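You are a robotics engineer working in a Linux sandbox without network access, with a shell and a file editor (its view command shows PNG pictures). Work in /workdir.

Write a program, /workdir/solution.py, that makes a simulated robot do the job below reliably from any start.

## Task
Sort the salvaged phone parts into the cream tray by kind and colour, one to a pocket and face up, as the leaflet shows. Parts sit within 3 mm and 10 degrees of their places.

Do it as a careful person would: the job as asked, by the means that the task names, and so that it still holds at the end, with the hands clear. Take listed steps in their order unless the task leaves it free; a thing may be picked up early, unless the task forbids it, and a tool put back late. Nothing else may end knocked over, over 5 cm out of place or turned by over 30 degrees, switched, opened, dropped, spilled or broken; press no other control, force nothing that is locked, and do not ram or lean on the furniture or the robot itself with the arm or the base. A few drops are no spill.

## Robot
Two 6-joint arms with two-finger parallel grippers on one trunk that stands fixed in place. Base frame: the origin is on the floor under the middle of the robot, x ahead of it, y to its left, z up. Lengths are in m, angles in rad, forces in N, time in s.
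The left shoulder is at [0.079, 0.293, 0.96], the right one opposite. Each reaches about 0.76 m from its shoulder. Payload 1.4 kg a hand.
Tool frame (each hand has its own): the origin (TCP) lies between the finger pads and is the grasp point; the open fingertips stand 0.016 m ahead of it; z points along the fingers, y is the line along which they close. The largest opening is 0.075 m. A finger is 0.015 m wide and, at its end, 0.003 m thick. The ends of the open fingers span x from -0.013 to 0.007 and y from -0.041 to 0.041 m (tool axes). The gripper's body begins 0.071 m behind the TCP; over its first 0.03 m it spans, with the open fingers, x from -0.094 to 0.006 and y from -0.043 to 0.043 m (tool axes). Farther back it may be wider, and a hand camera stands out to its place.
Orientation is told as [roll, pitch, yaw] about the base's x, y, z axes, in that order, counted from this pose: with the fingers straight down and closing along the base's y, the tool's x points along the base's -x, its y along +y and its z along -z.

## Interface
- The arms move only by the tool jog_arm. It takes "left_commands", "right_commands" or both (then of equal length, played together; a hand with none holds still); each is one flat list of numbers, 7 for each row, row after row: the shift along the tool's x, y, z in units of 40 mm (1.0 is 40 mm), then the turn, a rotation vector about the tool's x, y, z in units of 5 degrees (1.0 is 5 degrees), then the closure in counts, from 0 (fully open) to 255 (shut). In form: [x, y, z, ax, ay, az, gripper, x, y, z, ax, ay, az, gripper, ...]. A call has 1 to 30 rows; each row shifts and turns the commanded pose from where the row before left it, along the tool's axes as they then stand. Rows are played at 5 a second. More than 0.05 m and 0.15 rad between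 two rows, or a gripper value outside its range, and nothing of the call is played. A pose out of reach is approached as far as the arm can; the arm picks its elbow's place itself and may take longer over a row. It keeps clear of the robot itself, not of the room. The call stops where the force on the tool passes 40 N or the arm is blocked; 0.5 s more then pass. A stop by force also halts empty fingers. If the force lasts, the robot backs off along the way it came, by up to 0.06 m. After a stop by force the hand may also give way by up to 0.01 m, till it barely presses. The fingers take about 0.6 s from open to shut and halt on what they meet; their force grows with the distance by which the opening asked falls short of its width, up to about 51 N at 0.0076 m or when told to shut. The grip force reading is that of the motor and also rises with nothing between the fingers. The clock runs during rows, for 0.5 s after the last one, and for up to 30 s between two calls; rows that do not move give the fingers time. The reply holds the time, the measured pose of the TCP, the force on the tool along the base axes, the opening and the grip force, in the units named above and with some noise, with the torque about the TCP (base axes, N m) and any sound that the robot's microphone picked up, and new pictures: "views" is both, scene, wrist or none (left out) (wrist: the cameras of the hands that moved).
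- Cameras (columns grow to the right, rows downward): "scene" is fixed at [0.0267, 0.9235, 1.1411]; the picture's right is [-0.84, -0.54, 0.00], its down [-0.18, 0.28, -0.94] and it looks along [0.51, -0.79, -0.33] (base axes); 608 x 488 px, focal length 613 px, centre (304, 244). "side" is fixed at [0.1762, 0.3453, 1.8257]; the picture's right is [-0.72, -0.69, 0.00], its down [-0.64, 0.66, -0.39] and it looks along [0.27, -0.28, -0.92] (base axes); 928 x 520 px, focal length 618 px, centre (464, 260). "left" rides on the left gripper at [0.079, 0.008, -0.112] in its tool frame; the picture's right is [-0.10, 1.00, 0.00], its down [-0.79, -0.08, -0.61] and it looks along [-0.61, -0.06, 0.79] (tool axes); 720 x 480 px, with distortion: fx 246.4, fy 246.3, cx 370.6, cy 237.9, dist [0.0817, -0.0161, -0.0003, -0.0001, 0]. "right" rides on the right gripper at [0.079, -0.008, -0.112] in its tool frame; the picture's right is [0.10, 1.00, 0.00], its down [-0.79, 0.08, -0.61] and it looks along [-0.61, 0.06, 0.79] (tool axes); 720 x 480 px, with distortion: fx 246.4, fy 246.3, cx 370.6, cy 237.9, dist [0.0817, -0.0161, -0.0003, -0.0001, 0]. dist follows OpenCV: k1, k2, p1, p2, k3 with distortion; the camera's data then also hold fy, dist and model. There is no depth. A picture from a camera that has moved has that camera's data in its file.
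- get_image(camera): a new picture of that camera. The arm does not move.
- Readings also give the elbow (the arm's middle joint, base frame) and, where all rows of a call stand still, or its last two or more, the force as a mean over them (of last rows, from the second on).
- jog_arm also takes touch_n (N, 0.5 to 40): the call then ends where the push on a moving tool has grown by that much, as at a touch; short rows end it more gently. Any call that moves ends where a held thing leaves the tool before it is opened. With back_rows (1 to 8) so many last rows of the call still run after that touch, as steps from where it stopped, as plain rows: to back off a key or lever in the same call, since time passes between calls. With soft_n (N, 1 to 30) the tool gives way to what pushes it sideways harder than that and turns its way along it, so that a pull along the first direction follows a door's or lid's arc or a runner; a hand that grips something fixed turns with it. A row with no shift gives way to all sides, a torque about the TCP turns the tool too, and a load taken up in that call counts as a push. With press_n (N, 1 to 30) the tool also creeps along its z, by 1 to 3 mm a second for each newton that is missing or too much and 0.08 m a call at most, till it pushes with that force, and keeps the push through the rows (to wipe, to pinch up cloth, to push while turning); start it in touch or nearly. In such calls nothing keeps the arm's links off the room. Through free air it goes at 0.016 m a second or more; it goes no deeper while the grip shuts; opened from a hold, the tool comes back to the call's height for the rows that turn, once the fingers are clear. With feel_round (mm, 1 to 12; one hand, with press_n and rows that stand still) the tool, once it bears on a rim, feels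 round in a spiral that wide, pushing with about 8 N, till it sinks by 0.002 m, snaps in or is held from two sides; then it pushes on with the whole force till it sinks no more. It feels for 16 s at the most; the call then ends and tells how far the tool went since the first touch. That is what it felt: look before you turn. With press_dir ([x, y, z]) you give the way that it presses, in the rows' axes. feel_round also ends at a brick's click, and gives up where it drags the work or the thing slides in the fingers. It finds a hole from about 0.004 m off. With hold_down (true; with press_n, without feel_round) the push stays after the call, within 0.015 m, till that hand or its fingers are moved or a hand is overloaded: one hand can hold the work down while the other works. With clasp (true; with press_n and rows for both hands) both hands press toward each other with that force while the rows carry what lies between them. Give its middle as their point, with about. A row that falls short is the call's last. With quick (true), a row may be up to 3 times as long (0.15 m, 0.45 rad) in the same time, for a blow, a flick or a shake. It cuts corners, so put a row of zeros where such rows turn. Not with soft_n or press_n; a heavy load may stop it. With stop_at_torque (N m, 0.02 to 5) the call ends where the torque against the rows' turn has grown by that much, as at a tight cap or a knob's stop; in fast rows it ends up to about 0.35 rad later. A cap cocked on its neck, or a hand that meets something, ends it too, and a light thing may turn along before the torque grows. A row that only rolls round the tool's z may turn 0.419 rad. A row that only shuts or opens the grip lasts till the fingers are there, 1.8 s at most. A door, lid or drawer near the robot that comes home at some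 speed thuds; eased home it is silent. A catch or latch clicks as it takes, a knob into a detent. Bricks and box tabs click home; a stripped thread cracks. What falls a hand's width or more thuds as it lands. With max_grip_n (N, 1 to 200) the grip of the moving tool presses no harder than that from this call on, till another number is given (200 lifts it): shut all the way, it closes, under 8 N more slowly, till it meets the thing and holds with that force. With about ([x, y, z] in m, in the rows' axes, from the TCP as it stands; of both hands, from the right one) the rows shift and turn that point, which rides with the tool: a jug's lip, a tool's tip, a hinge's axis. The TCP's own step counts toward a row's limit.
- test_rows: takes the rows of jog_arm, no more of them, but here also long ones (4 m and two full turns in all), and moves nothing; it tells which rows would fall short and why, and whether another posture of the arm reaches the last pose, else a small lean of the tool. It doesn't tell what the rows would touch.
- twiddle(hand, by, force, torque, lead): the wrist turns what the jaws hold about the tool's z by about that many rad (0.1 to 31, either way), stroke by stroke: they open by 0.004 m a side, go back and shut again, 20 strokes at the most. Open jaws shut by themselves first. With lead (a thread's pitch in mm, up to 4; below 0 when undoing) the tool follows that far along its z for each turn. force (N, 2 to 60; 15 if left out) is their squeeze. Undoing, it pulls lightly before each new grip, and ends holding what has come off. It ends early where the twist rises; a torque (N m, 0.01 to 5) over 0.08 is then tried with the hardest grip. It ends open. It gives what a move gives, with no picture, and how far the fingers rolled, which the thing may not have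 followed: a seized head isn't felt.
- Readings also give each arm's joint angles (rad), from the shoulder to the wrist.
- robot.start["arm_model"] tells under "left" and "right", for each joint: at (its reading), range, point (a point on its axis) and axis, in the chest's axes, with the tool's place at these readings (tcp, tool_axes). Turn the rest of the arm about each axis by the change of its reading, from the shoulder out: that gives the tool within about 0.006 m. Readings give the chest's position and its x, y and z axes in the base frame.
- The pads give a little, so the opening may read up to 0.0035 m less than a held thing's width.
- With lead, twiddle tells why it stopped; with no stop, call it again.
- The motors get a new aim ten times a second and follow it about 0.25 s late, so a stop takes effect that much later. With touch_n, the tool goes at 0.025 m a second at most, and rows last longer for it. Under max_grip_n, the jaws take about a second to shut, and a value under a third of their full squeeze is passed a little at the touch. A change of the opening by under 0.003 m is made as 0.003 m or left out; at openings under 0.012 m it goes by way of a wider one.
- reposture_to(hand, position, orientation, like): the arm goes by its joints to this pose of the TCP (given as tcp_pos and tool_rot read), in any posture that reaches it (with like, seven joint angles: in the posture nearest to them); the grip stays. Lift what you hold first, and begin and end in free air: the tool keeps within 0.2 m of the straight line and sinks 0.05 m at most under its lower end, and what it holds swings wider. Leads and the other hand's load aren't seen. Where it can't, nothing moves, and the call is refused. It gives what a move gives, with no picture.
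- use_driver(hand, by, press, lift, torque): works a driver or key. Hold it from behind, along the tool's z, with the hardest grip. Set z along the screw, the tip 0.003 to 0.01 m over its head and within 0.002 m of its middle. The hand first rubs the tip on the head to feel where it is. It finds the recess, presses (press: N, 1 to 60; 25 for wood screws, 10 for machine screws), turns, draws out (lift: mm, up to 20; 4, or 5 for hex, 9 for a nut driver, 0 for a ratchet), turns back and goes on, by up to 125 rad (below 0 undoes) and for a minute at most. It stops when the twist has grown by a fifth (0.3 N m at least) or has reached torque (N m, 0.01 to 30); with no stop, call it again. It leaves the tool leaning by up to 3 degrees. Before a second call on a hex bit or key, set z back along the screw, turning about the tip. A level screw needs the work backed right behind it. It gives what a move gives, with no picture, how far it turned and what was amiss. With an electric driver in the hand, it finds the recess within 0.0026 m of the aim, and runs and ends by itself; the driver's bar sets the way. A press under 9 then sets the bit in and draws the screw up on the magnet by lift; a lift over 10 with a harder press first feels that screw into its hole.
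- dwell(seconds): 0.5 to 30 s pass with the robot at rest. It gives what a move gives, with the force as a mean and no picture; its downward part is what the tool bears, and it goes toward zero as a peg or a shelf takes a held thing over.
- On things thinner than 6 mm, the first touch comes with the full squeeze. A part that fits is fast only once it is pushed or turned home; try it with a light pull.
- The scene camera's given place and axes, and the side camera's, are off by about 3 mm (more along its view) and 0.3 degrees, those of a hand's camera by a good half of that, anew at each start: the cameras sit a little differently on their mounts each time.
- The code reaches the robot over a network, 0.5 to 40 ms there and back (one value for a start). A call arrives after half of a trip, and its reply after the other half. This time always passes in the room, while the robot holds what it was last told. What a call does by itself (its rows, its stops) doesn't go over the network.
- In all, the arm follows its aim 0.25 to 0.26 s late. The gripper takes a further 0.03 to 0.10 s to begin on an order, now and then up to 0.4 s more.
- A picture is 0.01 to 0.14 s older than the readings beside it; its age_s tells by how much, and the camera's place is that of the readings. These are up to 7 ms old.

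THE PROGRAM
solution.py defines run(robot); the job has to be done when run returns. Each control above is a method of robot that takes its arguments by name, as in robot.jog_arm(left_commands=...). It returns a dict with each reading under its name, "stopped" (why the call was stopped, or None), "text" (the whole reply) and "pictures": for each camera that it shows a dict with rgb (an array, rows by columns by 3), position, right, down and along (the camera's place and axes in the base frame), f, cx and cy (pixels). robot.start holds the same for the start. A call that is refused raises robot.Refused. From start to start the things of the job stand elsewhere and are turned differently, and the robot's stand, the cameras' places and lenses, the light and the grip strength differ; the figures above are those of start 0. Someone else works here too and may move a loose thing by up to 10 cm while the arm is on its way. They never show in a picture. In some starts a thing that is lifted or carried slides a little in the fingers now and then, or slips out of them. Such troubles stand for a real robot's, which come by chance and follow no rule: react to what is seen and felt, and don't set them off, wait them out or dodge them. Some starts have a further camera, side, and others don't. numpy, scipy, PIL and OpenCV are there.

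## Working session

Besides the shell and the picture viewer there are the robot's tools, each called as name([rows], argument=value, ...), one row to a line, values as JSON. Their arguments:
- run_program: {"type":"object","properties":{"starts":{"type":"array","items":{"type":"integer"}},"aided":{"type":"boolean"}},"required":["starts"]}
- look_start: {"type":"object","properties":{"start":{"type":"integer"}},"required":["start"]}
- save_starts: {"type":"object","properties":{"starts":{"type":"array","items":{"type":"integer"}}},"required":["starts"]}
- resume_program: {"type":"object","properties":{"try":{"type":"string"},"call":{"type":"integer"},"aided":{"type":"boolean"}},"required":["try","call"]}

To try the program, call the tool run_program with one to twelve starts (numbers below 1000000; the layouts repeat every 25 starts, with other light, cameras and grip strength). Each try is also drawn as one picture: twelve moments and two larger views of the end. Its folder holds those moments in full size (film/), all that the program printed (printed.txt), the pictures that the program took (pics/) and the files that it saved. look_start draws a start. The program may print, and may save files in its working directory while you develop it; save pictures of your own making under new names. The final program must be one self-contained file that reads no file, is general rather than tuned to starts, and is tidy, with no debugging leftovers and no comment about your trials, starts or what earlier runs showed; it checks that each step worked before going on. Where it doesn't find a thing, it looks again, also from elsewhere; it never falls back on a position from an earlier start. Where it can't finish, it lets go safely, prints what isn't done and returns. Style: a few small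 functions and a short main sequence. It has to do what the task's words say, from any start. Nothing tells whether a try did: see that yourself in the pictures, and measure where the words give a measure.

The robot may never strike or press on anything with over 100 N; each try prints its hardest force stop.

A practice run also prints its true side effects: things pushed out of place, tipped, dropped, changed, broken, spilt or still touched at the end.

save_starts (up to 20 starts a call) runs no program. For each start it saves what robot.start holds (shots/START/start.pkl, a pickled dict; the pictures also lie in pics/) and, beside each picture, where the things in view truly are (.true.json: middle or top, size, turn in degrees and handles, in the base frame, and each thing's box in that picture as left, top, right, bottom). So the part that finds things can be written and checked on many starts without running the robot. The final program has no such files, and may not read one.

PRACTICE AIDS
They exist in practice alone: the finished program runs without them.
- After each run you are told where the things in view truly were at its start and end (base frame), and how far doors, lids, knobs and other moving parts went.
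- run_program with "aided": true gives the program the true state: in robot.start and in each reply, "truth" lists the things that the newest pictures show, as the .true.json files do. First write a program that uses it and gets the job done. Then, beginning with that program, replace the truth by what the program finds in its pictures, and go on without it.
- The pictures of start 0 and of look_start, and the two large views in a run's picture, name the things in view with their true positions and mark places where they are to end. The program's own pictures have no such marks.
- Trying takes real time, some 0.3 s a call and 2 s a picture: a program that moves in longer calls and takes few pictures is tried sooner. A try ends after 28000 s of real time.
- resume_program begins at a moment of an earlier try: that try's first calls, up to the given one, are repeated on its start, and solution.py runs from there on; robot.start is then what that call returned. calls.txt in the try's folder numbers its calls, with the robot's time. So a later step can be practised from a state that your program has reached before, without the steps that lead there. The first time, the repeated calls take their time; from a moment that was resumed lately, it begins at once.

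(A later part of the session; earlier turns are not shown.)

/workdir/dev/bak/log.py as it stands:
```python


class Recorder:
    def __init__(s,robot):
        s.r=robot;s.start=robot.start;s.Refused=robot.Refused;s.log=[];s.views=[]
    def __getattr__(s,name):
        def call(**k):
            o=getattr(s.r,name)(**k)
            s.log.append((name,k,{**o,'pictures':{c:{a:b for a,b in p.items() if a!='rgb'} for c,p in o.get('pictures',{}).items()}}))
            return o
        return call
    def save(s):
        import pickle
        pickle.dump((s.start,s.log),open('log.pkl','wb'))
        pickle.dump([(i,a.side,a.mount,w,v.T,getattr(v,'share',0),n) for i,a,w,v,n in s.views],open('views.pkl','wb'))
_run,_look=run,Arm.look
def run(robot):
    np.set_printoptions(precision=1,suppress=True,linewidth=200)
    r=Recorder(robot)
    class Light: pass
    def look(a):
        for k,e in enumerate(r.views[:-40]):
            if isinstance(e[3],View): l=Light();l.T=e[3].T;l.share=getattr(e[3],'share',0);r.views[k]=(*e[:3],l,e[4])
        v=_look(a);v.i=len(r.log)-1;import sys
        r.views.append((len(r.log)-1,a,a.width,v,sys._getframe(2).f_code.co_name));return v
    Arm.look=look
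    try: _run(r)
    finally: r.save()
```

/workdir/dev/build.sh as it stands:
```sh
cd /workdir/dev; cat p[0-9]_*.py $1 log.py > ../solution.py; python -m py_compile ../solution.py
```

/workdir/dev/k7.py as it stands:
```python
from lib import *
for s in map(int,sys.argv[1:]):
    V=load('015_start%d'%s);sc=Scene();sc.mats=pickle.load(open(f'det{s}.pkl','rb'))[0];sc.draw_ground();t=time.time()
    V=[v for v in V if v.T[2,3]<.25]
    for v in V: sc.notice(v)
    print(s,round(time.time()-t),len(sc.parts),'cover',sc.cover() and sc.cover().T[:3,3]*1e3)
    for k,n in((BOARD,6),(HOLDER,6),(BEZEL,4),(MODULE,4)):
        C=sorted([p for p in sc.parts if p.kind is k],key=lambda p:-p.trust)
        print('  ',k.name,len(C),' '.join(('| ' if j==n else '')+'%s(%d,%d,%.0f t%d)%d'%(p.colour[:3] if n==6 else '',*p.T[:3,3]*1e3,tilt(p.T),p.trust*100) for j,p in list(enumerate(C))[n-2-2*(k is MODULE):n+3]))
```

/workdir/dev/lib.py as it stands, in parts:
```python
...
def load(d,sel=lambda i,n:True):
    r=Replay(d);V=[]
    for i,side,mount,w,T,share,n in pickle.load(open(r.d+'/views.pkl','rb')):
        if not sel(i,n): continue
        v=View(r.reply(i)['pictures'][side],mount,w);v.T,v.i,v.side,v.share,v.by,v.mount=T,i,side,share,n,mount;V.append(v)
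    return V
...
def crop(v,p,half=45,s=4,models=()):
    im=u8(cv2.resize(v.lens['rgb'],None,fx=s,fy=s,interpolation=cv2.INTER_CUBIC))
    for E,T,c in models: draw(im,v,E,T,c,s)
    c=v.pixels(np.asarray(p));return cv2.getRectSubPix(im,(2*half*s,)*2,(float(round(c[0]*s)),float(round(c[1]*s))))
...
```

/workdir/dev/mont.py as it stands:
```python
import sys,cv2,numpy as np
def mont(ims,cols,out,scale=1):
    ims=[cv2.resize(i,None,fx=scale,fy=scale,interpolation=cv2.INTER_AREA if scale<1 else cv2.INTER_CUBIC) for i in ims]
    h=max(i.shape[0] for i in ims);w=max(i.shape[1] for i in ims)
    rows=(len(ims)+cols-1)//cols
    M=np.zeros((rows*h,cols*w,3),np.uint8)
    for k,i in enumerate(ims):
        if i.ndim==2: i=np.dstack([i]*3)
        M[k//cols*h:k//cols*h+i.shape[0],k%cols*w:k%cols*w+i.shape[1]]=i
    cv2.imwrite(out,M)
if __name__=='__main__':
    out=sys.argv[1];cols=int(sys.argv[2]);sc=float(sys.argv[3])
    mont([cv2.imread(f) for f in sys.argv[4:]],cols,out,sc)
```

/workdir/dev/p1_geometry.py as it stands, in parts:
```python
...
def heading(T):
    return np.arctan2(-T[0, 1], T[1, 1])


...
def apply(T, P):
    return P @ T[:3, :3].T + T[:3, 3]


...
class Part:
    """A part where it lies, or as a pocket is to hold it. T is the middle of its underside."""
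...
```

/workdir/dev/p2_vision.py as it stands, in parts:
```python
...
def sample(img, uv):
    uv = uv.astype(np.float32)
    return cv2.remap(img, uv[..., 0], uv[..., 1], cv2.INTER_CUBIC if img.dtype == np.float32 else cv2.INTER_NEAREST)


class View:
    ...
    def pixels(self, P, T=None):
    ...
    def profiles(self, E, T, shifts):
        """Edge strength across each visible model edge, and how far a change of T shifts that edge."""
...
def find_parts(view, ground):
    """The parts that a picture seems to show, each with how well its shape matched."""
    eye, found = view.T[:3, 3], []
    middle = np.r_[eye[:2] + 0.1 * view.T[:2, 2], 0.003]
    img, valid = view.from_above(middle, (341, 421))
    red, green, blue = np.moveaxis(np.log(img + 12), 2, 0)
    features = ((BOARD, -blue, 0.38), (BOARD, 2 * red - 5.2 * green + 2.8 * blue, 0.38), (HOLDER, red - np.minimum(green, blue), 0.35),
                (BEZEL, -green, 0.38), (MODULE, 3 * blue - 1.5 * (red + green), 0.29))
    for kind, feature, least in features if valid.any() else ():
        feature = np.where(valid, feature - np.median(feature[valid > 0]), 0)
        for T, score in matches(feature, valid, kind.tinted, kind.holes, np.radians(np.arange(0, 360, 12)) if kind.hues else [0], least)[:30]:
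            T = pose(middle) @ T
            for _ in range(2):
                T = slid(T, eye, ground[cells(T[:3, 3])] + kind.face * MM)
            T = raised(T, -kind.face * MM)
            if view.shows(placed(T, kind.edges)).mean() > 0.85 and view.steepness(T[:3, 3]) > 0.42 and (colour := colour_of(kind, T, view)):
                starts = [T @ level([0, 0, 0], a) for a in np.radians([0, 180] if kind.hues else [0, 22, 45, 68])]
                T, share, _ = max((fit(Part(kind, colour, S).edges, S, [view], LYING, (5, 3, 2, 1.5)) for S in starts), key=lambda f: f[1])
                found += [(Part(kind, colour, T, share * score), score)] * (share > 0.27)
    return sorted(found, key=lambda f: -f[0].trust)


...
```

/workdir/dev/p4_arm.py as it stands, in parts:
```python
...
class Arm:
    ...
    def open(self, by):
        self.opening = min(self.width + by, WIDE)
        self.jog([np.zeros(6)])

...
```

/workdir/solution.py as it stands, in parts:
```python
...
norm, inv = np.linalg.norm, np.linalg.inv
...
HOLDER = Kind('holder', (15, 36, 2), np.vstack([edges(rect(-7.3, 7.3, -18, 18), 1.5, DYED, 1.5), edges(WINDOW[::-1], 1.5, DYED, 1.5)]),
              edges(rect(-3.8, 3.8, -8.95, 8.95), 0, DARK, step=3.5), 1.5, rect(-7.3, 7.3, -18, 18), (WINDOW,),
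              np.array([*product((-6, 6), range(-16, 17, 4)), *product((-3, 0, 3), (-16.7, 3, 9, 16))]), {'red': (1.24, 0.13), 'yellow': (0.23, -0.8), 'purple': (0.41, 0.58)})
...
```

```bash
cd /workdir/dev; sed -i 's/found += \[(Part(kind, colour, T, share \* score), score)\] \* (share > 0.27)/found += [(Part(kind, colour, T, share * score), score)] if share > 0.27 else []/' p2_vision.py; export OMP_NUM_THREADS=1; (python k7.py 29 35 39 > o1.txt &  python k7.py 43 45 47 > o2.txt; wait); cat o1.txt o2.txt
```

```text
29 69 23 cover None
   board 9 blu(77,-363,3 t0)45 gre(129,359,3 t1)43 | bla(213,-156,-7 t0)16 bla(80,-99,1 t7)16 bla(215,-111,-7 t0)15
   holder 6 pur(80,-270,3 t1)57 pur(129,267,3 t0)52
   bezel 4 (-53,261,3 t1)78 (-167,-270,3 t0)72
   module 4 (-152,47,-7 t0)86 (-221,374,-7 t0)81 (31,310,-4 t0)71 (237,-282,-7 t0)59
35 66 23 cover [ 142.5 -384.7   -5.4]
   board 9 gre(103,352,3 t0)40 gre(40,352,3 t0)38 | bla(225,-172,-7 t0)17 bla(229,-138,-7 t0)16 bla(43,154,9 t6)15
   holder 6 yel(-142,354,9 t33)46 pur(100,259,3 t0)40
   bezel 4 (-149,-363,3 t0)74 (-82,259,3 t1)70
   module 4 (-186,79,-7 t0)85 (6,419,-7 t0)65 (142,-384,-5 t14)51 (-128,369,-7 t35)37
39 62 21 cover [ -27.1 -354.7   -6.8]
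   board 7 gre(155,362,3 t0)41 blu(103,-339,4 t0)40 | bla(-243,-251,-7 t0)15
   holder 6 yel(-21,-337,6 t38)48 pur(155,270,3 t0)37
   bezel 4 (-138,-239,3 t1)67 (-82,-240,3 t1)65
   module 4 (-211,110,-7 t0)82 (44,417,-7 t0)74 (-126,313,-4 t0)73 (-27,-354,-7 t38)41
43 63 21 cover [ 154.1 -305.5    3.3]
   board 9 gre(39,352,3 t0)42 blu(143,-389,3 t0)38 | bla(155,-294,3 t0)16 bla(218,-319,-2 t0)15 bla(38,-97,3 t1)15
   holder 4 
   bezel 4 (-27,-279,3 t1)68 (-41,-371,3 t1)66
   module 4 (-127,433,-7 t0)77 (80,196,-7 t0)71 (-114,325,-4 t0)65 (154,-305,3 t0)57
45 74 21 cover [ 91.9 260.6   3.1]
   board 7 blu(80,-335,3 t0)40 blu(15,-337,3 t0)31 | gre(38,3,4 t0)16
   holder 6 pur(79,-241,3 t0)26 pur(88,252,3 t0)26
   bezel 4 (-169,-252,3 t0)57 (-170,-344,3 t0)52
   module 4 (-101,390,-4 t0)75 (-31,-452,-7 t0)57 (182,256,-7 t0)54 (91,260,3 t0)48
47 75 22 cover [112.  260.7  -1.6]
   board 8 gre(41,359,3 t0)34 gre(105,359,3 t0)34 | bla(76,-98,4 t0)15 gre(79,0,2 t8)15
   holder 5 pur(145,-265,3 t0)50
   bezel 5 (-45,-266,3 t0)73 (-80,266,3 t0)65 | (79,90,2 t9)16
   module 4 (-153,26,-7 t0)65 (109,-231,-4 t0)58 (52,212,-5 t13)46 (111,260,-2 t9)44
```

```bash
cd /workdir/dev; sh build.sh; cat > nt.sh <<'E'
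#!/bin/sh
# usage: nt.sh run [from] [to]
grep -v "   seen\|settle True" /workdir/runs/$1/notes.txt | sed 's/  */ /g; s/\[ /[/g' | awk -v a=${2:-0} -v b=${3:-99999} '$1>=a && $1<=b' | cut -c1-150
E
cat > sm.sh <<'E'
#!/bin/sh
# short summary
for d in /workdir/runs/$1; do echo "== $d"; grep "FAILED\|STOPPED\|SOUND\|NOT SEATED\|TRAY MOVED\|SURVEY\|EXAMINE\|CHECK\|END\|settle False\|go failed\|FINAL.*False" $d/notes.txt | sed 's/  */ /g; s/\[ /[/g' | cut -c1-110 | head -${2:-40}; done
E
chmod +x nt.sh sm.sh
```

```text
(no output)
```

run_program(starts=[35,43])

```text
start 35: the program ran to its end; ended at 4710 s after 2125 calls; force stops 0; side effects: none; picture: runs/022_start35/film.png
truly, at the start (base frame, m): charge port board middle [0.565, -0.362, 0.732], turned 75.0 degrees; charge port board middle [0.63, -0.367, 0.732], turned -110.0 degrees; charge port board middle [0.569, 0.361, 0.732], turned 101.0 degrees; charge port board middle [0.632, 0.361, 0.732], turned 101.0 degrees; charge port board middle [0.574, 0.269, 0.732], turned -84.0 degrees; charge port board middle [0.446, 0.36, 0.732], turned -96.0 degrees; dual sim holder middle [0.508, -0.267, 0.731], turned -95.0 degrees; dual sim holder middle [0.575, -0.271, 0.731], turned 87.0 degrees; dual sim holder middle [0.503, -0.36, 0.731], turned 84.0 degrees; dual sim holder middle [0.388, 0.362, 0.736], turned -115.0 degrees; dual sim holder middle [0.637, -0.274, 0.731], turned -104.0 degrees; dual sim holder middle [0.63, 0.269, 0.731], turned 75.0 degrees; camera bezel middle [0.39, -0.26, 0.731], turned -111.0 degrees; camera module middle [0.343, 0.089, 0.724], turned 174.0 degrees; camera bezel middle [0.38, -0.352, 0.731], turned -81.0 degrees; camera module middle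 [0.673, -0.376, 0.726], turned 111.0 degrees
truly, at the end (base frame, m): charge port board middle [0.616, 0.109, 0.729], turned -90.0 degrees; charge port board middle [0.578, 0.109, 0.729], turned -90.0 degrees; charge port board middle [0.578, 0.01, 0.729], turned -92.0 degrees; charge port board middle [0.616, 0.009, 0.729], turned -90.0 degrees; charge port board middle [0.616, -0.09, 0.729], turned -90.0 degrees; charge port board middle [0.578, -0.091, 0.729], turned -91.0 degrees; dual sim holder middle [0.522, -0.055, 0.728], turned -92.0 degrees; dual sim holder middle [0.522, -0.114, 0.728], turned -89.0 degrees; dual sim holder middle [0.487, -0.055, 0.728], turned -89.0 degrees; dual sim holder middle [0.389, 0.361, 0.731], turned -112.0 degrees; dual sim holder middle [0.452, -0.055, 0.728], turned -88.0 degrees; dual sim holder middle [0.352, 0.142, 0.721], turned 45.0 degrees; camera bezel middle [0.46, 0.053, 0.728], turned -90.0 degrees; camera module middle [0.512, 0.145, 0.731], turned 177.0 degrees; camera bezel middle [0.46, 0.007, 0.728], turned -91.0 degrees; camera module middle [0.673, -0.376, 0.726], turned 111.0 degrees
is not there.
Trouble with a module: it is not there.
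Trouble with a module: it is not there.
Trouble with a module: it is not there.
Trouble with a module: it is not there.
Trouble with a module: it is not there.
Trouble with a module: it is not there.
Trouble with a module: it is not there.
Trouble with a module: it is not there.
Trouble with a module: it is not there.
Trouble with a module: it is not there.
Trouble with a module: it is not there.
Trouble with a module: it is not there.
Trouble with a module: it is not there.
Trouble with a module: it is not there.
Trouble with a module: it is not there.
Trouble with a module: it is not there.
Trouble with a module: it is not there.
Trouble with a module: it is not there.
Trouble with a module: it is not there.
Trouble with a module: it is not there.
Trouble with a module: it is not there.
Trouble with a module: it is not there.
Trouble with a module: it is not there.
Trouble with a module: it is not there.
Trouble with a module: it is not there.
Trouble with a module: it is not there.
Trouble with a module: it is not there.
Trouble with a module: it is not there.
Trouble with a module: it is not there.
Trouble with a module: it is not there.
Trouble with a module: it is not there.
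Trouble with a module: it is not there.
Trouble with a yellow holder: the hand did not settle.
Trouble with a purple holder: it is not there.
Trouble with a purple holder: it is not there.
Trouble with a purple holder: it is not there.
Trouble with a purple holder: it is not there.
Trouble with a purple holder: it is not there.
Trouble with a purple holder: it is not there.
Trouble with a purple holder: it is not there.
Trouble with a purple holder: it is not there.
Trouble with a purple holder: it is not there.
Trouble with a purple holder: it is not there.
Trouble with a module: the hand did not settle.
Trouble with a module: it is not there.
Trouble with a module: it is not there.
Trouble with a module: it is not there.
Trouble with a module: it is not there.
Trouble with a module: it is not there.
Trouble with a module: it is not there.
Trouble with a module: it is not there.
Trouble with a module: it is not there.
Trouble with a module: it is not there.
Trouble with a module: it is not there.
Trouble with a module: it is not there.
Trouble with a module: it is not there.
Trouble with a module: it is not there.
Trouble with a module: it is not there.
Not done: no yellow holder, purple holder, module, module in its pocket.

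start 43: the program ran to its end; ended at 3893 s after 1789 calls; force stops 0; side effects: none; picture: runs/022_start43/film.png
truly, at the start (base frame, m): charge port board middle [0.571, -0.329, 0.732], turned 72.0 degrees; charge port board middle [0.636, -0.336, 0.732], turned -112.0 degrees; charge port board middle [0.469, 0.411, 0.732], turned 101.0 degrees; charge port board middle [0.532, 0.411, 0.732], turned 101.0 degrees; charge port board middle [0.474, 0.319, 0.732], turned -84.0 degrees; charge port board middle [0.346, 0.41, 0.732], turned -96.0 degrees; dual sim holder middle [0.519, -0.23, 0.731], turned -98.0 degrees; dual sim holder middle [0.586, -0.238, 0.731], turned 85.0 degrees; dual sim holder middle [0.51, -0.324, 0.731], turned 81.0 degrees; dual sim holder middle [0.288, 0.41, 0.731], turned -111.0 degrees; dual sim holder middle [0.648, -0.244, 0.731], turned -107.0 degrees; dual sim holder middle [0.53, 0.319, 0.731], turned 75.0 degrees; camera bezel middle [0.401, -0.219, 0.731], turned -114.0 degrees; camera module middle [0.302, 0.492, 0.724], turned 69.0 degrees; camera bezel middle [0.387, -0.31, 0.731], turned -84.0 degrees; camera module middle [0.579, -0.244, 0.736], turned 61.0 degrees
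truly, at the end (base frame, m): charge port board middle [0.512, 0.161, 0.729], turned -91.0 degrees; charge port board middle [0.473, 0.161, 0.729], turned -88.0 degrees; charge port board middle [0.259, 0.05, 0.722], turned 1.0 degrees; charge port board middle [0.513, 0.062, 0.729], turned -88.0 degrees; charge port board middle [0.515, -0.039, 0.729], turned -91.0 degrees; charge port board middle [0.476, -0.04, 0.729], turned -86.0 degrees; dual sim holder middle [0.421, -0.005, 0.728], turned -88.0 degrees; dual sim holder middle [0.421, -0.064, 0.728], turned -89.0 degrees; dual sim holder middle [0.386, -0.064, 0.728], turned -89.0 degrees; dual sim holder middle [0.385, -0.006, 0.728], turned -90.0 degrees; dual sim holder middle [0.351, -0.065, 0.728], turned -86.0 degrees; dual sim holder middle [0.35, -0.006, 0.728], turned -88.0 degrees; camera bezel middle [0.409, 0.056, 0.728], turned 2.0 degrees; camera module middle [0.357, 0.193, 0.731], turned 0.0 degrees; camera bezel middle [0.358, 0.056, 0.728], turned 3.0 degrees; camera module middle [0.357, 0.155, 0.731], turned 89.0 degrees
rd: it is not there.
Trouble with a green board: it is not there.
Trouble with a green board: it is not there.
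Trouble with a green board: it is not there.
Trouble with a green board: it is not there.
Trouble with a green board: it is not there.
Trouble with a green board: it is not there.
Trouble with a green board: it is not there.
Trouble with a module: it did not get there.
Trouble with a yellow holder: it is not there.
Trouble with a yellow holder: it is not there.
Trouble with a yellow holder: it is not there.
Trouble with a yellow holder: it is not there.
Trouble with a yellow holder: it is not there.
Trouble with a yellow holder: it is not there.
Trouble with a yellow holder: it is not there.
Trouble with a yellow holder: it is not there.
Trouble with a yellow holder: it is not there.
Trouble with a yellow holder: it is not there.
Trouble with a purple holder: it slipped.
Trouble with a blue board: it is not there.
Trouble with a blue board: it is not there.
Trouble with a blue board: it is not there.
Trouble with a blue board: it is not there.
Trouble with a blue board: it is not there.
Trouble with a blue board: it is not there.
Trouble with a blue board: it is not there.
Trouble with a blue board: it is not there.
Trouble with a blue board: it is not there.
Trouble with a blue board: the tray is not seen.
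Trouble with a green board: it is not there.
Trouble with a green board: it is not there.
Trouble with a green board: it is not there.
Trouble with a green board: it is not there.
Trouble with a green board: it is not there.
Trouble with a green board: it is not there.
Trouble with a green board: it is not there.
Trouble with a green board: it is not there.
Trouble with a green board: it is not there.
Trouble with a green board: it is not there.
Trouble with a yellow holder: it is not where it was put.
Trouble with a blue board: the tray is not seen.
Trouble with a blue board: the tray is not seen.
Trouble with a blue board: it is in its pocket after all.
Trouble with a green board: it is not there.
Trouble with a green board: it is not there.
Trouble with a green board: it is not there.
Trouble with a green board: it is not there.
Trouble with a green board: it is not there.
Trouble with a green board: it is not there.
Trouble with a green board: it is not there.
Trouble with a green board: it is not there.
Trouble with a green board: it is not there.
Trouble with a green board: it is not there.
Not done: no green board, module in its pocket.
```

```bash
cd /workdir/dev; ./sm.sh '022*'
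```

```text
== /workdir/runs/022_start35
3 SURVEY left
29 SURVEY right
162 FAILED it is not where it was put
162 EXAMINE [-168.6 -9.7 -7. ]
287 FAILED it is not where it was put
287 EXAMINE [47.4 -100.3 0. ]
296 SURVEY right
319 SURVEY left
416 FAILED it is not there
416 EXAMINE [-169.2 -8.1 -7. ]
436 FAILED it is not seen in the hand
441 EXAMINE [-171.4 -79.8 -7. ]
518 FAILED it is not there
518 EXAMINE [-132.8 370.2 -1.7]
525 EXAMINE [-134.7 368.9 -0.7]
535 FAILED it is not there
535 EXAMINE [-130.1 371.4 -4.4]
542 EXAMINE [-128.3 368.5 -7.2]
550 FAILED it is not there
550 EXAMINE [-128.4 368.4 -6.9]
556 EXAMINE [-128.4 368.4 -6.9]
564 FAILED it is not there
564 EXAMINE [-128.3 368.6 -7. ]
570 EXAMINE [-128.3 368.6 -7. ]
580 FAILED it is not there
580 EXAMINE [-132.3 369.3 -0.3]
587 EXAMINE [-128.5 368.4 -6.5]
597 FAILED it is not there
597 EXAMINE [-129.1 373.6 -4.6]
604 EXAMINE [-128.3 368.2 -7.5]
614 FAILED it is not there
614 EXAMINE [-129.4 373.3 -4.4]
621 EXAMINE [-128.2 368.5 -6.8]
631 FAILED it is not there
631 EXAMINE [-130.3 371.7 -4.4]
638 EXAMINE [-128.4 368.4 -6.7]
646 FAILED it is not there
646 EXAMINE [-128.3 368.4 -6.9]
652 EXAMINE [-128.3 368.4 -6.9]
660 FAILED it is not there
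== /workdir/runs/022_start43
3 SURVEY left
29 SURVEY right
123 FAILED the hand did not settle
141 settle False 16 [-1.4 0.9 17.8 32.9 19.6 -4.5]
146 go failed False [-3.5 5. 14.1 20.9 15. -1.6]
146 EXAMINE [-171.3 -44.4 -7. ]
158 go failed False [-6.6 7.7 10.1 30.4 23.4 4.2]
158 FAILED the hand did not get there
158 EXAMINE [-171.1 -43.9 -7.1]
170 go failed False [-6.5 9.1 6.8 33.1 23.6 -0.4]
170 FAILED the hand did not get there
170 EXAMINE [-171. -43.8 -7.2]
182 go failed False [-5.6 6.3 5.1 26.7 15.6 -3. ]
182 FAILED the hand did not get there
182 EXAMINE [-171. -43.8 -7.2]
194 go failed False [-5.5 6.8 1.7 26. 19. -1.3]
194 FAILED the hand did not get there
194 EXAMINE [-171. -43.8 -7.1]
206 go failed False [-4.4 5. 1.2 20.5 16.8 0.8]
206 FAILED the hand did not get there
206 EXAMINE [-171. -43.8 -7.1]
249 FAILED it is not there
249 EXAMINE [207.9 -396.9 3.1]
260 FAILED it is not there
260 EXAMINE [203.2 -394.5 3. ]
272 FAILED it is not there
272 EXAMINE [202.6 -394.1 3. ]
283 FAILED it is not there
283 EXAMINE [203.4 -394.5 3. ]
292 FAILED it is not there
292 EXAMINE [204.6 -396.5 2.7]
304 FAILED it is not there
304 EXAMINE [203.8 -394.6 3. ]
316 FAILED it is not there
316 EXAMINE [204. -394.7 3. ]
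328 FAILED it is not there
328 EXAMINE [204.2 -394.8 3. ]
340 FAILED it is not there
340 EXAMINE [204.3 -395.1 3. ]
352 FAILED it is not there
```

```bash
cd /workdir/dev; ./nt.sh 022_start35 145 175; echo; ./nt.sh 022_start35 270 295; echo;  ./nt.sh 022_start35 410 450; echo; ./nt.sh 022_start35 510 565
```

```text
146 locate board green share 0.54 moved [-0.7 0.4 0.1 4.8] z 3.1 tilt 0.7 | loc None view 145
152 shut 43.4 tip [106. 353.7 0.2]
156 obs 0.64 [-0.2 -1.8 -0.5]
156 in hand [0.2 -0.1 -0.2 -3.2 -20.4 10.4] 0.57 wide [0.3 -0.4 -20.2] 0.57 view 155
162 obs 0.69 [-0.2 0. 0.5]
162 locate board black share 0.67 moved [-2.3 -2.1 0.8 82. ] z -6.2 tilt 1.9 | loc 0.69 [-0.2 0. 0.5] view 161
162 FAILED it is not where it was put
162 EXAMINE [-168.6 -9.7 -7. ]
168 there module [-186.6 79.8 -7.2 -5. 4.4 1466.9] 0.86 False
168 there green board [-170.8 -12.8 -7.2 0.5 9.5 860.7] 0.54 False
168 PLAN green board [-170.8 -12.8 -7.2 0.5 9.5 860.7] 0.54 ('left', 39, 0, 0) to [86.9 0. 0. ] s 0.4
170 locate board green share 0.79 moved [-0.1 0.1 0.2 -0.6] z -7.0 tilt 0.2 | loc 0.68 [1. -0.3 0.1] view 169
172 locate board green share 0.68 moved [0.6 0.3 0.1 8.5] z -6.9 tilt 0.3 | loc 0.32 [1.6 2.8 5.7] view 171

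270 locate board black share 0.55 moved [0.5 -0.3 0.1 -13.7] z 3.1 tilt 0.5 | loc None view 269
272 locate board black share 0.44 moved [0. 0.1 0.1 -46.6] z 3.1 tilt 1.0 | loc None view 271
275 shut 43.5 tip [-85. 353.2 -0.3]
279 obs 0.71 [0.3 -0.3 -0.2]
279 in hand [0. -0.1 -0. 1.9 29.7 -6.4] 0.48 wide [-0.1 -0. 19.6] 0.45 view 278
282 obs 0.65 [0.4 -0.2 -0.6]
284 obs 0.74 [0.6 -0.2 -0.1]
284 RELEASE black board [-0.4 -0. 9.3 -9.3 -1.3 12.7] tip z 5.9
287 obs 0.57 [-0.5 -0.2 -1.5]
287 locate board black share 0.39 moved [5.9 -1.1 0.1 -51. ] z 0.1 tilt 3.1 | loc 0.57 [-0.5 -0.2 -1.5] view 286
287 FAILED it is not where it was put
287 EXAMINE [47.4 -100.3 0. ]

411 obs 0.92 [-0.5 -0.8 -0.3]
411 locate holder red share 0.88 moved [0. 1.8 0.4 7.8] z -6.6 tilt 0.8 | loc 0.92 [-0.5 -0.8 -0.3] view 410
411 LIES red holder [0.7 2.2 0.4 9.4 10.2 9.3] False
411 PLAN red holder [-169.3 -7.8 -6.6 -0.7 15.4 -1561.5] 0.71 ('left', 43, 0, 0) to [-7.3 -124.4 0. ] s 0.9
414 locate holder red share 0.78 moved [0. -0.3 -0.6 -14.6] z -7.2 tilt 0.5 | loc 0.78 [0. -0.5 0.4] view 413
416 locate holder None share 0.53 moved [0.3 -0.2 0.1 -5.9] z -6.9 tilt 0.4 | loc None view 415
416 FAILED it is not there
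416 EXAMINE [-169.2 -8.1 -7. ]
424 there module [-186.4 79.5 -7. -7.4 -11.6 1471. ] 0.82 False
424 there red holder [-168.8 -7.5 -7.5 -17.6 17.6 -1574.5] 0.51 False
424 PLAN red holder [-168.8 -7.5 -7.5 -17.6 17.6 -1574.5] 0.51 ('left', 43, 0, 0) to [-7.3 -124.4 0. ] s 0.8
426 locate holder red share 0.77 moved [-0.3 -0.3 0.3 -3. ] z -7.2 tilt 0.7 | loc 0.76 [-0.5 0. -0.4] view 425
429 locate holder red share 0.57 moved [-0.4 -0.6 -0.1 -9.8] z -7.1 tilt 0.5 | loc 0.85 [-0.3 -0.2 -0.2] view 428
432 shut 35.2 tip [-167.7 -11.5 -6.7]
436 obs 0.67 [0.5 0.3 0.4]
436 FAILED it is not seen in the hand
436 in hand [2.3 -0.3 0.8 3.9 1.4 -7.7] 0.33 wide [3.1 -0.5 3. ] 0.36 view 435
441 EXAMINE [-171.4 -79.8 -7. ]
448 there red holder [-173.9 -78.1 -7.3 -15.8 -0.5 -766.4] 0.64 False
448 PLAN red holder [-173.9 -78.1 -7.3 -15.8 -0.5 -766.4] 0.64 ('right', 22, 0, 0) to [-7.3 -124.4 0. ] s 0.8
450 locate holder red share 0.94 moved [-0.3 0. 0.2 0.6] z -7.1 tilt 0.6 | loc 0.84 [0.4 -0.4 -0.8] view 449

511 obs 0.67 [0.2 0. -0.6]
511 RELEASE yellow holder [0.5 0.1 3.2 -8.6 -46.5 7.1] tip z 4.5
514 obs 0.65 [-0.2 0.1 -1.2]
514 locate holder yellow share 0.61 moved [-0.7 0.1 0.2 12.7] z 0.2 tilt 0.8 | loc 0.65 [-0.2 0.1 -1.2] view 513
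514 LIES yellow holder [-0.2 0.2 0.2 -4.4 14. 19.6] seated
514 PLAN module [-134.7 368.9 -0.7 -388.2 485.6 1108.9] 0.29 ('left', 0, 0, 3) to [-170. 165. 785.4] s 1.0
516 locate module black share 0.57 moved [1.9 1.3 -1.1 -0. ] z -1.7 tilt 39.1 | loc None view 515
518 locate module black share 0.34 moved [0.9 5.8 -2.1 172.8] z -3.8 tilt 0.1 | loc None view 517
518 FAILED it is not there
518 EXAMINE [-132.8 370.2 -1.7]
525 there yellow holder [-143.6 354.9 10.3 -582.5 -101.9 -369.3] 0.5 False
525 there module [-128.3 368.2 -6.7 -641.9 -223.5 -487.3] 0.48 False
525 EXAMINE [-134.7 368.9 -0.7]
531 there yellow holder [-143.5 354.8 10.3 -582.5 -120. -363.6] 0.49 False
531 there module [-128.3 368.5 -7.2 -643.6 -198.8 -496.1] 0.43 False
531 PLAN module [-128.3 368.5 -7.2 -643.6 -198.8 -496.1] 0.43 ('left', 0, 1, 3) to [-170. 165. 785.4] s 2.0
533 locate module black share 0.59 moved [-1.9 2.9 2.8 -19.5] z -4.4 tilt 39.3 | loc None view 532
535 locate module black share 0.34 moved [-0.9 4.7 0.3 233.6] z -4.1 tilt 0.2 | loc None view 534
535 FAILED it is not there
535 EXAMINE [-130.1 371.4 -4.4]
542 there module [-128.7 368.1 -6.4 -634.2 318.3 1004.9] 0.48 False
542 there yellow holder [-143.4 354.9 10.1 -579.6 -102. -370.7] 0.47 False
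542 EXAMINE [-128.3 368.5 -7.2]
548 there bezel [-83. 259.4 2.7 18.8 13.2 224.8] 0.67 False
548 there yellow holder [-143.7 354.8 11.2 -591.4 -78.1 -380.4] 0.52 False
548 there module [-128.4 368.4 -6.9 -636.8 314.5 1011.4] 0.51 False
548 PLAN module [-128.4 368.4 -6.9 -636.8 314.5 1011.4] 0.51 ('left', 22, 0, 3) to [-170. 165. 785.4] s 1.7
550 locate module None share 0.22 moved [1. 12.5 3.1 31.8] z -3.8 tilt 0.1 | loc None view 549
550 FAILED it is not there
550 EXAMINE [-128.4 368.4 -6.9]
556 there bezel [-83. 259.4 2.7 18.8 13.2 224.8] 0.67 False
556 there yellow holder [-143.4 354.9 10.7 -591.3 -100.5 -373.2] 0.51 False
556 there module [-128.6 368.4 -6.4 -634.8 -207.3 -500.5] 0.47 False
556 EXAMINE [-128.4 368.4 -6.9]
562 there bezel [-83. 259.4 2.7 18.8 13.2 224.8] 0.67 False
562 there yellow holder [-143.5 355. 10.7 -591.5 -97.3 -372.4] 0.51 False
562 there module [-128.3 368.6 -7. -636.1 299.7 1009. ] 0.45 False
562 PLAN module [-128.3 368.6 -7. -636.1 299.7 1009. ] 0.45 ('left', 22, 0, 3) to [-170. 165. 785.4] s 1.5
564 locate module None share 0.2 moved [0.4 13. 3.2 74.4] z -3.8 tilt 0.1 | loc None view 563
564 FAILED it is not there
564 EXAMINE [-128.3 368.6 -7. ]
```

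```bash
cd /workdir/dev; ./nt.sh 022_start43 98 160; echo; ./nt.sh 022_start43 240 275; grep "FAILED" -B1 ../runs/022_start43/notes.txt | sed 's/  */ /g; s/\[ /[/g' | grep locate | cut -c1-140 | awk 'NR%5==0'
```

```text
103 obs 0.78 [0.2 0.7 -0.2]
112 obs 0.78 [0.1 0.4 -0.2]
123 obs 0.77 [0.2 0.5 -0.3]
123 FAILED the hand did not settle
141 settle False 16 [-1.4 0.9 17.8 32.9 19.6 -4.5]
146 go failed False [-3.5 5. 14.1 20.9 15. -1.6]
146 EXAMINE [-171.3 -44.4 -7. ]
153 there blue board [-171.1 -43.9 -7.1 2.3 -2.9 -873.2] 0.55 False
153 PLAN blue board [-171.1 -43.9 -7.1 2.3 -2.9 -873.2] 0.55 ('left', 16, 0, 0) to [86.9 100.3 0. ] s 0.4
158 go failed False [-6.6 7.7 10.1 30.4 23.4 4.2]
158 FAILED the hand did not get there
158 EXAMINE [-171.1 -43.9 -7.1]

243 obs 0.78 [-0.1 0.6 -0.7]
243 RELEASE blue board [0. 0.7 4.1 25.3 -3.9 -30.9] tip z 4.6
246 obs 0.82 [0. 0.7 -0.6]
246 locate board blue share 0.77 moved [0.5 -0.2 -0.3 1.4] z -0.3 tilt 0.3 | loc 0.82 [0. 0.7 -0.6] view 245
246 LIES blue board [0.5 0.6 -0.3 5.4 2.7 -29.5] seated
246 PLAN blue board [207.9 -396.9 3.1 8.4 -6.4 -385.8] 0.45 ('right', 50, 0, 0) to [47.8 100.3 0. ] s 0.5
249 locate board black share 0.27 moved [-11.6 -3.3 -0.2 81.1] z 2.9 tilt 1.4 | loc None view 248
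249 FAILED it is not there
249 EXAMINE [207.9 -396.9 3.1]
255 there module [152.8 -305.6 3. -4.7 -3.9 1073.8] 0.65 False
255 there red holder [159.1 -298.6 2.3 -28.4 -10. 3056.6] 0.47 False
255 there blue board [203.3 -396.7 2.5 -6.6 4.3 -397.7] 0.42 False
255 there purple holder [221.6 -304.9 2.9 -7.6 -5.9 -290.2] 0.38 False
255 PLAN blue board [203.3 -396.7 2.5 -6.6 4.3 -397.7] 0.42 ('right', 50, 0, 0) to [47.8 100.3 0. ] s 0.3
257 locate board blue share 0.57 moved [-0.1 2.2 0.3 18.9] z 2.8 tilt 0.7 | loc None view 256
260 locate board black share 0.48 moved [-5.5 2.1 -0.1 23.4] z 2.9 tilt 0.2 | loc None view 259
260 FAILED it is not there
260 EXAMINE [203.2 -394.5 3. ]
267 there module [152.8 -305.6 3. -4.7 -3.9 1073.8] 0.65 False
267 there red holder [159.1 -298.6 2.3 -28.4 -10. 3056.6] 0.47 False
267 there blue board [204. -396.4 2.7 -5.2 0.5 -393.8] 0.42 False
267 there purple holder [221.6 -304.9 2.9 -7.6 -5.9 -290.2] 0.38 False
267 PLAN blue board [204. -396.4 2.7 -5.2 0.5 -393.8] 0.42 ('right', 50, 0, 0) to [47.8 100.3 0. ] s 0.3
269 locate board black share 0.57 moved [-1.4 2.3 0. 13.9] z 2.7 tilt 0.7 | loc None view 268
272 locate board black share 0.54 moved [0. 0.2 -0.1 -11.8] z 2.9 tilt 0.8 | loc None view 271
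272 FAILED it is not there
272 EXAMINE [202.6 -394.1 3. ]
292 locate board black share 0.55 moved [-0.6 2. 0.2 -6.7] z 2.9 tilt 1.0 | loc None view 291
352 locate board black share 0.5 moved [-3.3 0.9 -0.1 3.3] z 2.9 tilt 0.7 | loc None view 351
482 locate board black share 0.81 moved [-0. -0.2 0.2 -1.5] z -6.8 tilt 0.2 | loc 0.93 [-0.1 0.2 -0.3] view 481
788 locate holder yellow share 0.22 moved [0.1 0.2 -0.1 -0.3] z -7.1 tilt 0.1 | loc 0.86 [0.2 -0.5 -0.8] view 787
846 locate holder yellow share 0.26 moved [0.1 0. -0.2 4.2] z -7.2 tilt 0.1 | loc 0.84 [0.1 0.1 -0.9] view 845
1280 locate board black share 0.52 moved [-0.7 3. -0.2 14.3] z 2.6 tilt 0.6 | loc None view 1279
1335 locate board black share 0.5 moved [-4.8 2.3 -0.2 37.6] z 2.8 tilt 0.3 | loc None view 1334
1412 locate board black share 0.81 moved [0.1 -0.1 0.5 4.2] z -6.5 tilt 0.6 | loc 0.45 [1.2 1.3 -0.1] view 1411
1478 locate board black share 0.82 moved [-0.4 0.1 0.5 -3.6] z -6.5 tilt 0.5 | loc 0.51 [-0. 1.2 -0.2] view 1477
1643 locate board blue share 0.68 moved [-2.7 -0.9 -1.1 -0. ] z 0.2 tilt 0.3 | loc 0.6 [-1.1 -0.3 1.2] view 1642
1700 locate board black share 0.8 moved [-0.1 0.1 0.7 -0.7] z -6.3 tilt 0.6 | loc 0.46 [0.1 -0.3 0.7] view 1699
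1767 locate board black share 0.79 moved [-0.2 0.1 0.7 2.9] z -6.3 tilt 0.7 | loc 0.48 [-0.1 -0.2 0.6] view 1766
```

```bash
cd /workdir/dev; grep "settle\|obs" ../runs/022_start43/notes.txt | awk '$1>=95 && $1<=146' | sed 's/  */ /g'; python - <<'E'
import pickle
s,log=pickle.load(open('/workdir/runs/022_start43/log.pkl','rb'))
for i in (130,139,144,156): print(i,log[i][0],log[i][2]['text'][:420].replace('\n',' | '));print()
E
cat > k11.py <<'E'
from lib import *
ims=[]
for d,ids in (('022_start35',(161,286,415,435,515,517,532,549)),('022_start43',(248,268,481,787,845,1411,1642,1699))):
    locs,hands=pickle.load(open('../runs/'+d+'/locs.pkl','rb'));L={l[0]:l for l in locs}
    for v in load(d,lambda i,n:i in ids):
        if v.i in L:
            _,k,c,T0,_,T,s=L[v.i];im=crop(v,T0[:3,3],42,4)
        else: im=crop(v,apply(v.T@inv(v.mount),np.array([0,0,.01])),42,4)
        cv2.putText(im,str(v.i),(3,14),0,.5,(255,255,255));ims.append(im)
mont(ims,4,'m1.png')
E
rm -f m1.png; python k11.py
```

```text
102 settle True 12 [ 0.4 0.1 -1.7 -8.1 -2.7 3.9]
103 obs 0.78 [ 0.2 0.7 -0.2]
111 settle True 8 [ 0.5 0.2 -1.5 -8.3 -3. 3.5]
112 obs 0.78 [ 0.1 0.4 -0.2]
122 settle True 10 [ 0.3 0. -1.6 -8.2 -2.9 0. ]
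123 obs 0.77 [ 0.2 0.5 -0.3]
123 FAILED the hand did not settle
141 settle False 16 [-1.4 0.9 17.8 32.9 19.6 -4.5]
130 jog_arm t: 204.4 | left_tcp_pos: [0.2558, 0.0229, 0.7581] | left_tool_rot: [-0.017, -0.223, -0.752] | left_wrist_force: [1.9, -2.0, -1.1] | left_moment: [0.06, 0.02, 0.03] | left_grip_width: 0.0432 | left_finger_force: 14.1 | left_joint angles: [0.944, 0.541, 0.0, 2.087, 0.288, 1.595, 0.187] | left_elbow: [0.1519, 0.1739, 1.1861] | right_tcp_pos: [0.3126, -0.4532, 0.8745] | right_tool_rot: [-0.012, -0.044, -0.009] | right_wrist_force: [0.9, -0.4,

139 jog_arm t: 213.1 | left_tcp_pos: [0.2551, 0.024, 0.7582] | left_tool_rot: [-0.016, -0.211, -0.754] | left_wrist_force: [-1.7, 2.1, 1.3] | left_moment: [-0.01, -0.03, 0.0] | left_grip_width: 0.0432 | left_finger_force: 14.1 | left_joint angles: [0.942, 0.545, 0.0, 2.082, 0.304, 1.595, 0.185] | left_elbow: [0.152, 0.173, 1.1859] | right_tcp_pos: [0.3125, -0.4531, 0.8746] | right_tool_rot: [-0.012, -0.044, -0.009] | right_wrist_force: [1.3, -1.0, -0

144 jog_arm t: 218.3 | left_tcp_pos: [0.2539, 0.0277, 0.788] | left_tool_rot: [-0.009, -0.176, -0.756] | left_wrist_force: [-0.3, -0.9, 1.9] | left_moment: [0.05, 0.0, 0.02] | left_grip_width: 0.05 | left_finger_force: 0.1 | left_joint angles: [0.939, 0.478, 0.0, 2.03, 0.457, 1.593, 0.18] | left_elbow: [0.1429, 0.186, 1.1941] | right_tcp_pos: [0.3124, -0.4532, 0.8746] | right_tool_rot: [-0.012, -0.044, -0.009] | right_wrist_force: [1.0, 0.2, 0.3] | rig

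156 jog_arm t: 255.1 | left_tcp_pos: [0.2497, 0.0311, 0.7828] | left_tool_rot: [-0.021, -0.196, -0.843] | left_wrist_force: [1.1, -0.6, 1.0] | left_moment: [0.0, 0.08, -0.05] | left_grip_width: 0.0544 | left_finger_force: 0.2 | left_joint angles: [0.942, 0.463, 0.0, 2.084, 0.398, 1.569, 0.098] | left_elbow: [0.141, 0.1881, 1.196] | right_tcp_pos: [0.3128, -0.4564, 0.8722] | right_tool_rot: [-0.016, -0.037, -0.012] | right_wrist_force: [1.8, -1.0, -1.
```

View /workdir/dev/m1.png

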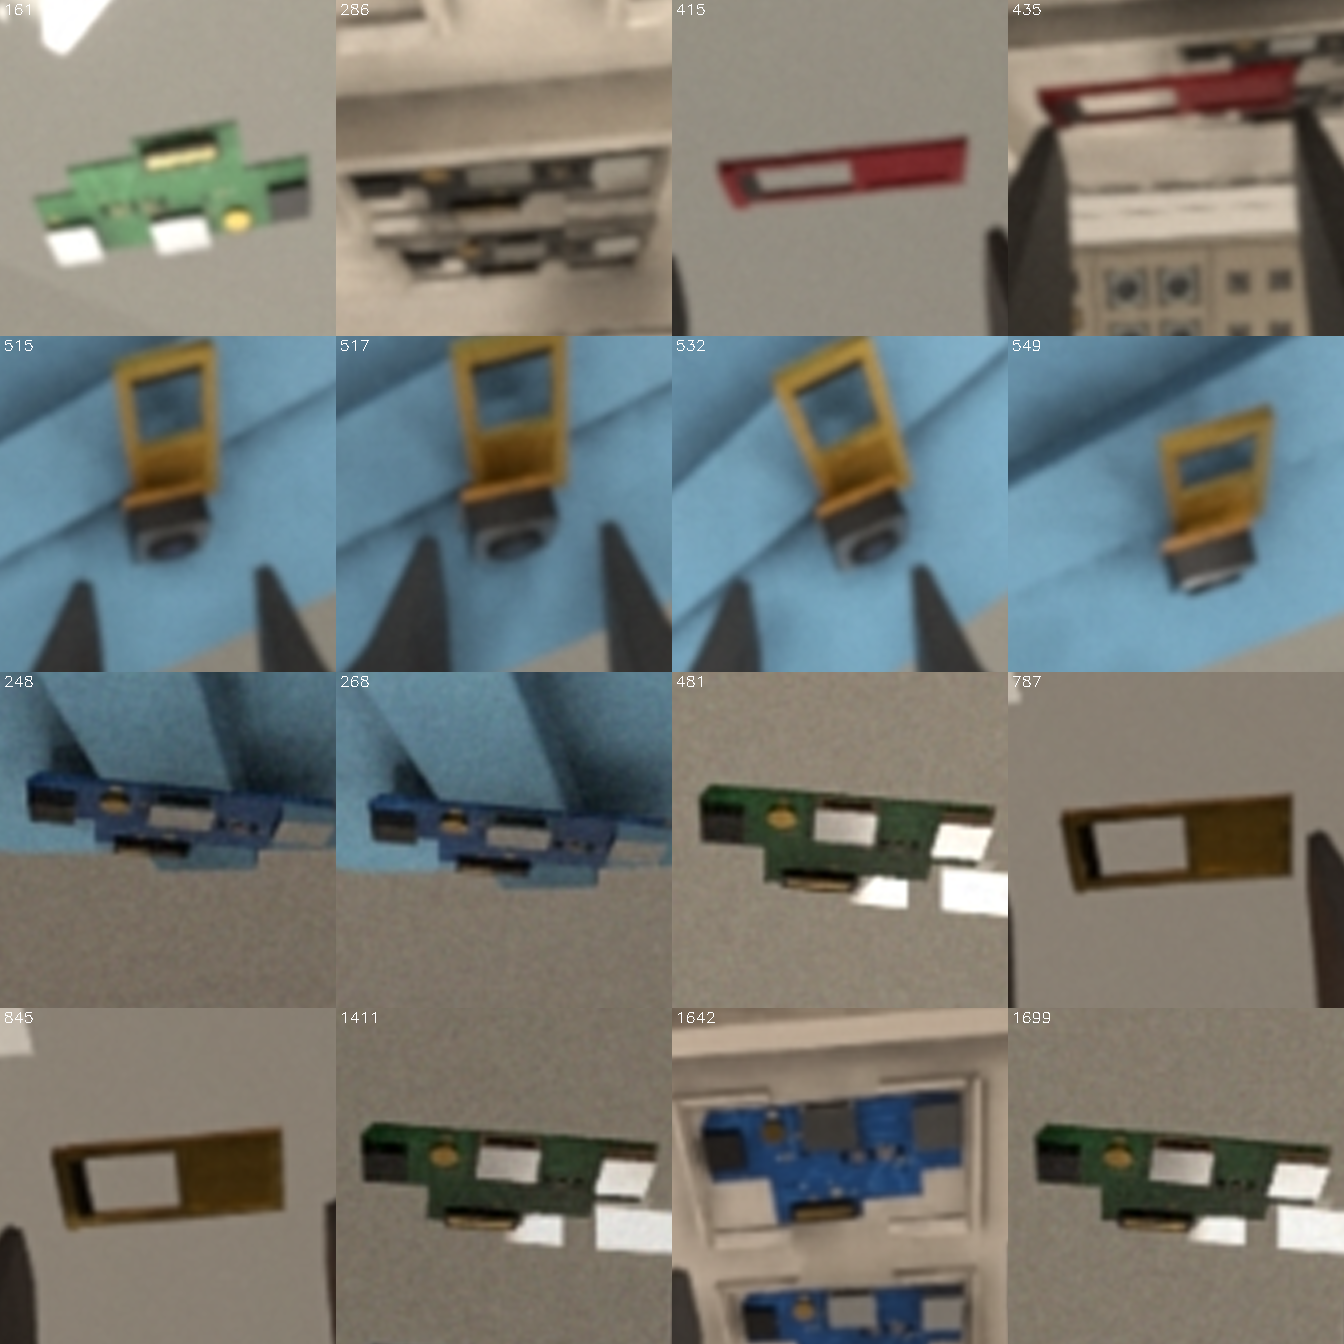

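```bash
cd /workdir/dev; cat > k12.py <<'E'
from lib import *
d='022_start43';locs,hands=pickle.load(open('../runs/'+d+'/locs.pkl','rb'));L={l[0]:l for l in locs}
v=load(d,lambda i,n:i==787)[0];_,k,c,T0,_,T,s=L[787];print(c,s,heading(T))
p=Part(HOLDER,c,T);sh=np.arange(-2,2.1,.5);S,J=v.profiles(p.edges,T,sh);print(S[::5].round())
print(sample(v.img,v.pixels(apply(T,np.array([[0,.01,0],[0,.025,0],[.0063,-.005,.0015]])))[None]))
E
python k12.py; grep "tray is not seen\|it slipped" -B4 ../runs/022_start43/notes.txt | sed 's/  */ /g' | cut -c1-130; grep "FAILED" ../runs/022_start35/notes.txt | awk '$1>660' | cut -d' ' -f2- | uniq -c;  ./nt.sh 022_start35 | grep "purple" | sed -n 12,26p
```

```text
yellow 0.21647784372420015 -1.553950731302804
[[ 0.  0.  2.  3.  6.  7.  8.  8.  7.]
 [ 1.  2.  4.  5.  7.  7.  7.  5.  2.]
 [ 1.  2.  4.  7.  9.  9.  8.  5.  2.]
 [ 2.  4.  6.  8.  9.  9.  5.  0.  0.]
 [ 3.  6.  9. 11. 13. 13. 12. 10.  7.]
 [ 3.  5.  7.  8.  8.  7.  6.  4.  3.]
 [ 1.  2.  5.  7.  9. 10.  9.  8.  6.]
 [ 1.  2.  5.  8. 10.  9.  8.  6.  4.]
 [ 2.  4.  7.  9. 10. 10.  8.  6.  3.]
 [ 3.  6.  8.  9.  9.  7.  4.  0.  0.]
 [ 2.  3.  6.  8.  9.  9.  6.  3.  0.]
 [ 1.  2.  4.  7.  9.  9.  9.  8.  6.]
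 [ 1.  3.  5.  7.  9. 10.  9.  6.  1.]
 [ 2.  3.  5.  7.  9.  8.  7.  4.  2.]
 [ 2.  2.  4.  6.  6.  5.  5.  2.  0.]
 [ 0.  1.  3.  6.  9. 11. 11.  9.  5.]
 [ 9. 29. 52. 73. 80. 75. 54. 29.  9.]]
[[[ 64.1  45.   11.8]
  [135.  125.3 113.2]
  [ 65.7  46.   22.5]]]
993 settle True 4 [ 0.1 -0.2 -0.4 2.1 10.9 -13.1]
995 shut 35.3 tip [ -85.4 -126.2 2.3]
996 STOPPED stopped in row 4 (right hand): the held thing left the tool; the commanded pose is now the measured one
996 go failed False [-0.7 -0.4 -0.3 -0.1 2.2 -0.3]
996 FAILED it slipped
--
1375 locate board black share 0.57 moved [-0.9 1.1 0. -4.4] z 3.0 tilt 1.0 | loc None view 1374
1377 settle True 2 [-0.9 0.4 1. 4.4 9.7 -2.4]
1378 shut 43.2 tip [ 201.6 -393.5 1.7]
1381 obs 0.32 [ 2.3 -1.1 -1.5]
1381 FAILED the tray is not seen
--
1576 locate board black share 0.6 moved [ 0.3 0.9 0.3 -14.1] z -6.7 tilt 1.1 | loc None view 1575
1577 settle True 1 [-0.3 -0.2 0.3 8.1 6.4 7.3]
1579 shut 43.6 tip [-167. 63.7 -7.2]
1583 obs 0.38 [ 2.8 -0.9 -1.8]
1583 FAILED the tray is not seen
--
1600 locate board black share 0.63 moved [-0.4 0.4 0.2 5. ] z -6.8 tilt 0.8 | loc None view 1599
1602 settle True 2 [ 0.2 1.2 -0.3 11.5 0.5 8.3]
1604 shut 43.2 tip [-167.9 53.5 -7.2]
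1608 obs 0.36 [ 2.7 -0.8 -1.7]
1608 FAILED the tray is not seen
      3 FAILED it is not seen in the hand
     47 FAILED it is not there
      1 FAILED the hand did not settle
     10 FAILED it is not there
      1 FAILED the hand did not settle
     14 FAILED it is not there
719 locate holder purple share 0.59 moved [-1.9 0.4 -0.4 -13.2] z 2.9 tilt 0.3 | loc 0.49 [0.1 0.3 -1.3] view 718
721 locate holder purple share 0.45 moved [0.1 0.4 0.1 5.9] z 3.1 tilt 0.3 | loc 0.37 [1.2 2.8 -2.5] view 720
737 there purple holder [-175.3 -7.9 -7.5 1.6 12.3 2359.1] 0.35 False
737 PLAN purple holder [-175.3 -7.9 -7.5 1.6 12.3 2359.1] 0.35 ('left', 8, 2, 2) to [-170. 25. 1570.8] s 1.6
739 locate holder purple share 0.56 moved [-0.1 -0.3 0. -9.2] z -7.5 tilt 0.1 | loc 0.59 [-0.4 0.6 -1.2] view 738
742 locate holder purple share 0.44 moved [0.3 -0.3 -0.7 4.7] z -7.7 tilt 0.4 | loc 0.72 [-0.2 -0.3 -1.3] view 741
758 there purple holder [-178.2 132.7 -7.4 2.6 9.7 2360.6] 0.37 False
758 PLAN purple holder [-178.2 132.7 -7.4 2.6 9.7 2360.6] 0.37 ('left', 0, 2, 2) to [-170. -10. 785.4] s 1.9
760 locate holder purple share 0.52 moved [0.5 -0.7 0.4 -2.4] z -7.0 tilt 0.1 | loc None view 759
763 locate holder purple share 0.34 moved [1.1 -0.4 -0.1 12.8] z -7.1 tilt 0.2 | loc None view 762
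770 there purple holder [-178.1 132.8 -7.4 3.7 14. 2360.2] 0.32 False
770 PLAN purple holder [-178.1 132.8 -7.4 3.7 14. 2360.2] 0.32 ('left', 0, 2, 2) to [-170. -10. 785.4] s 1.4
772 locate holder purple share 0.51 moved [0.1 -0.3 0.2 3.7] z -7.2 tilt 0.1 | loc None view 771
775 locate holder purple share 0.32 moved [0.8 -0.4 -0.4 -0.7] z -7.4 tilt 0.1 | loc None view 774
782 there purple holder [-178.4 132.6 -7.1 1.7 1.3 2360.3] 0.29 False
```

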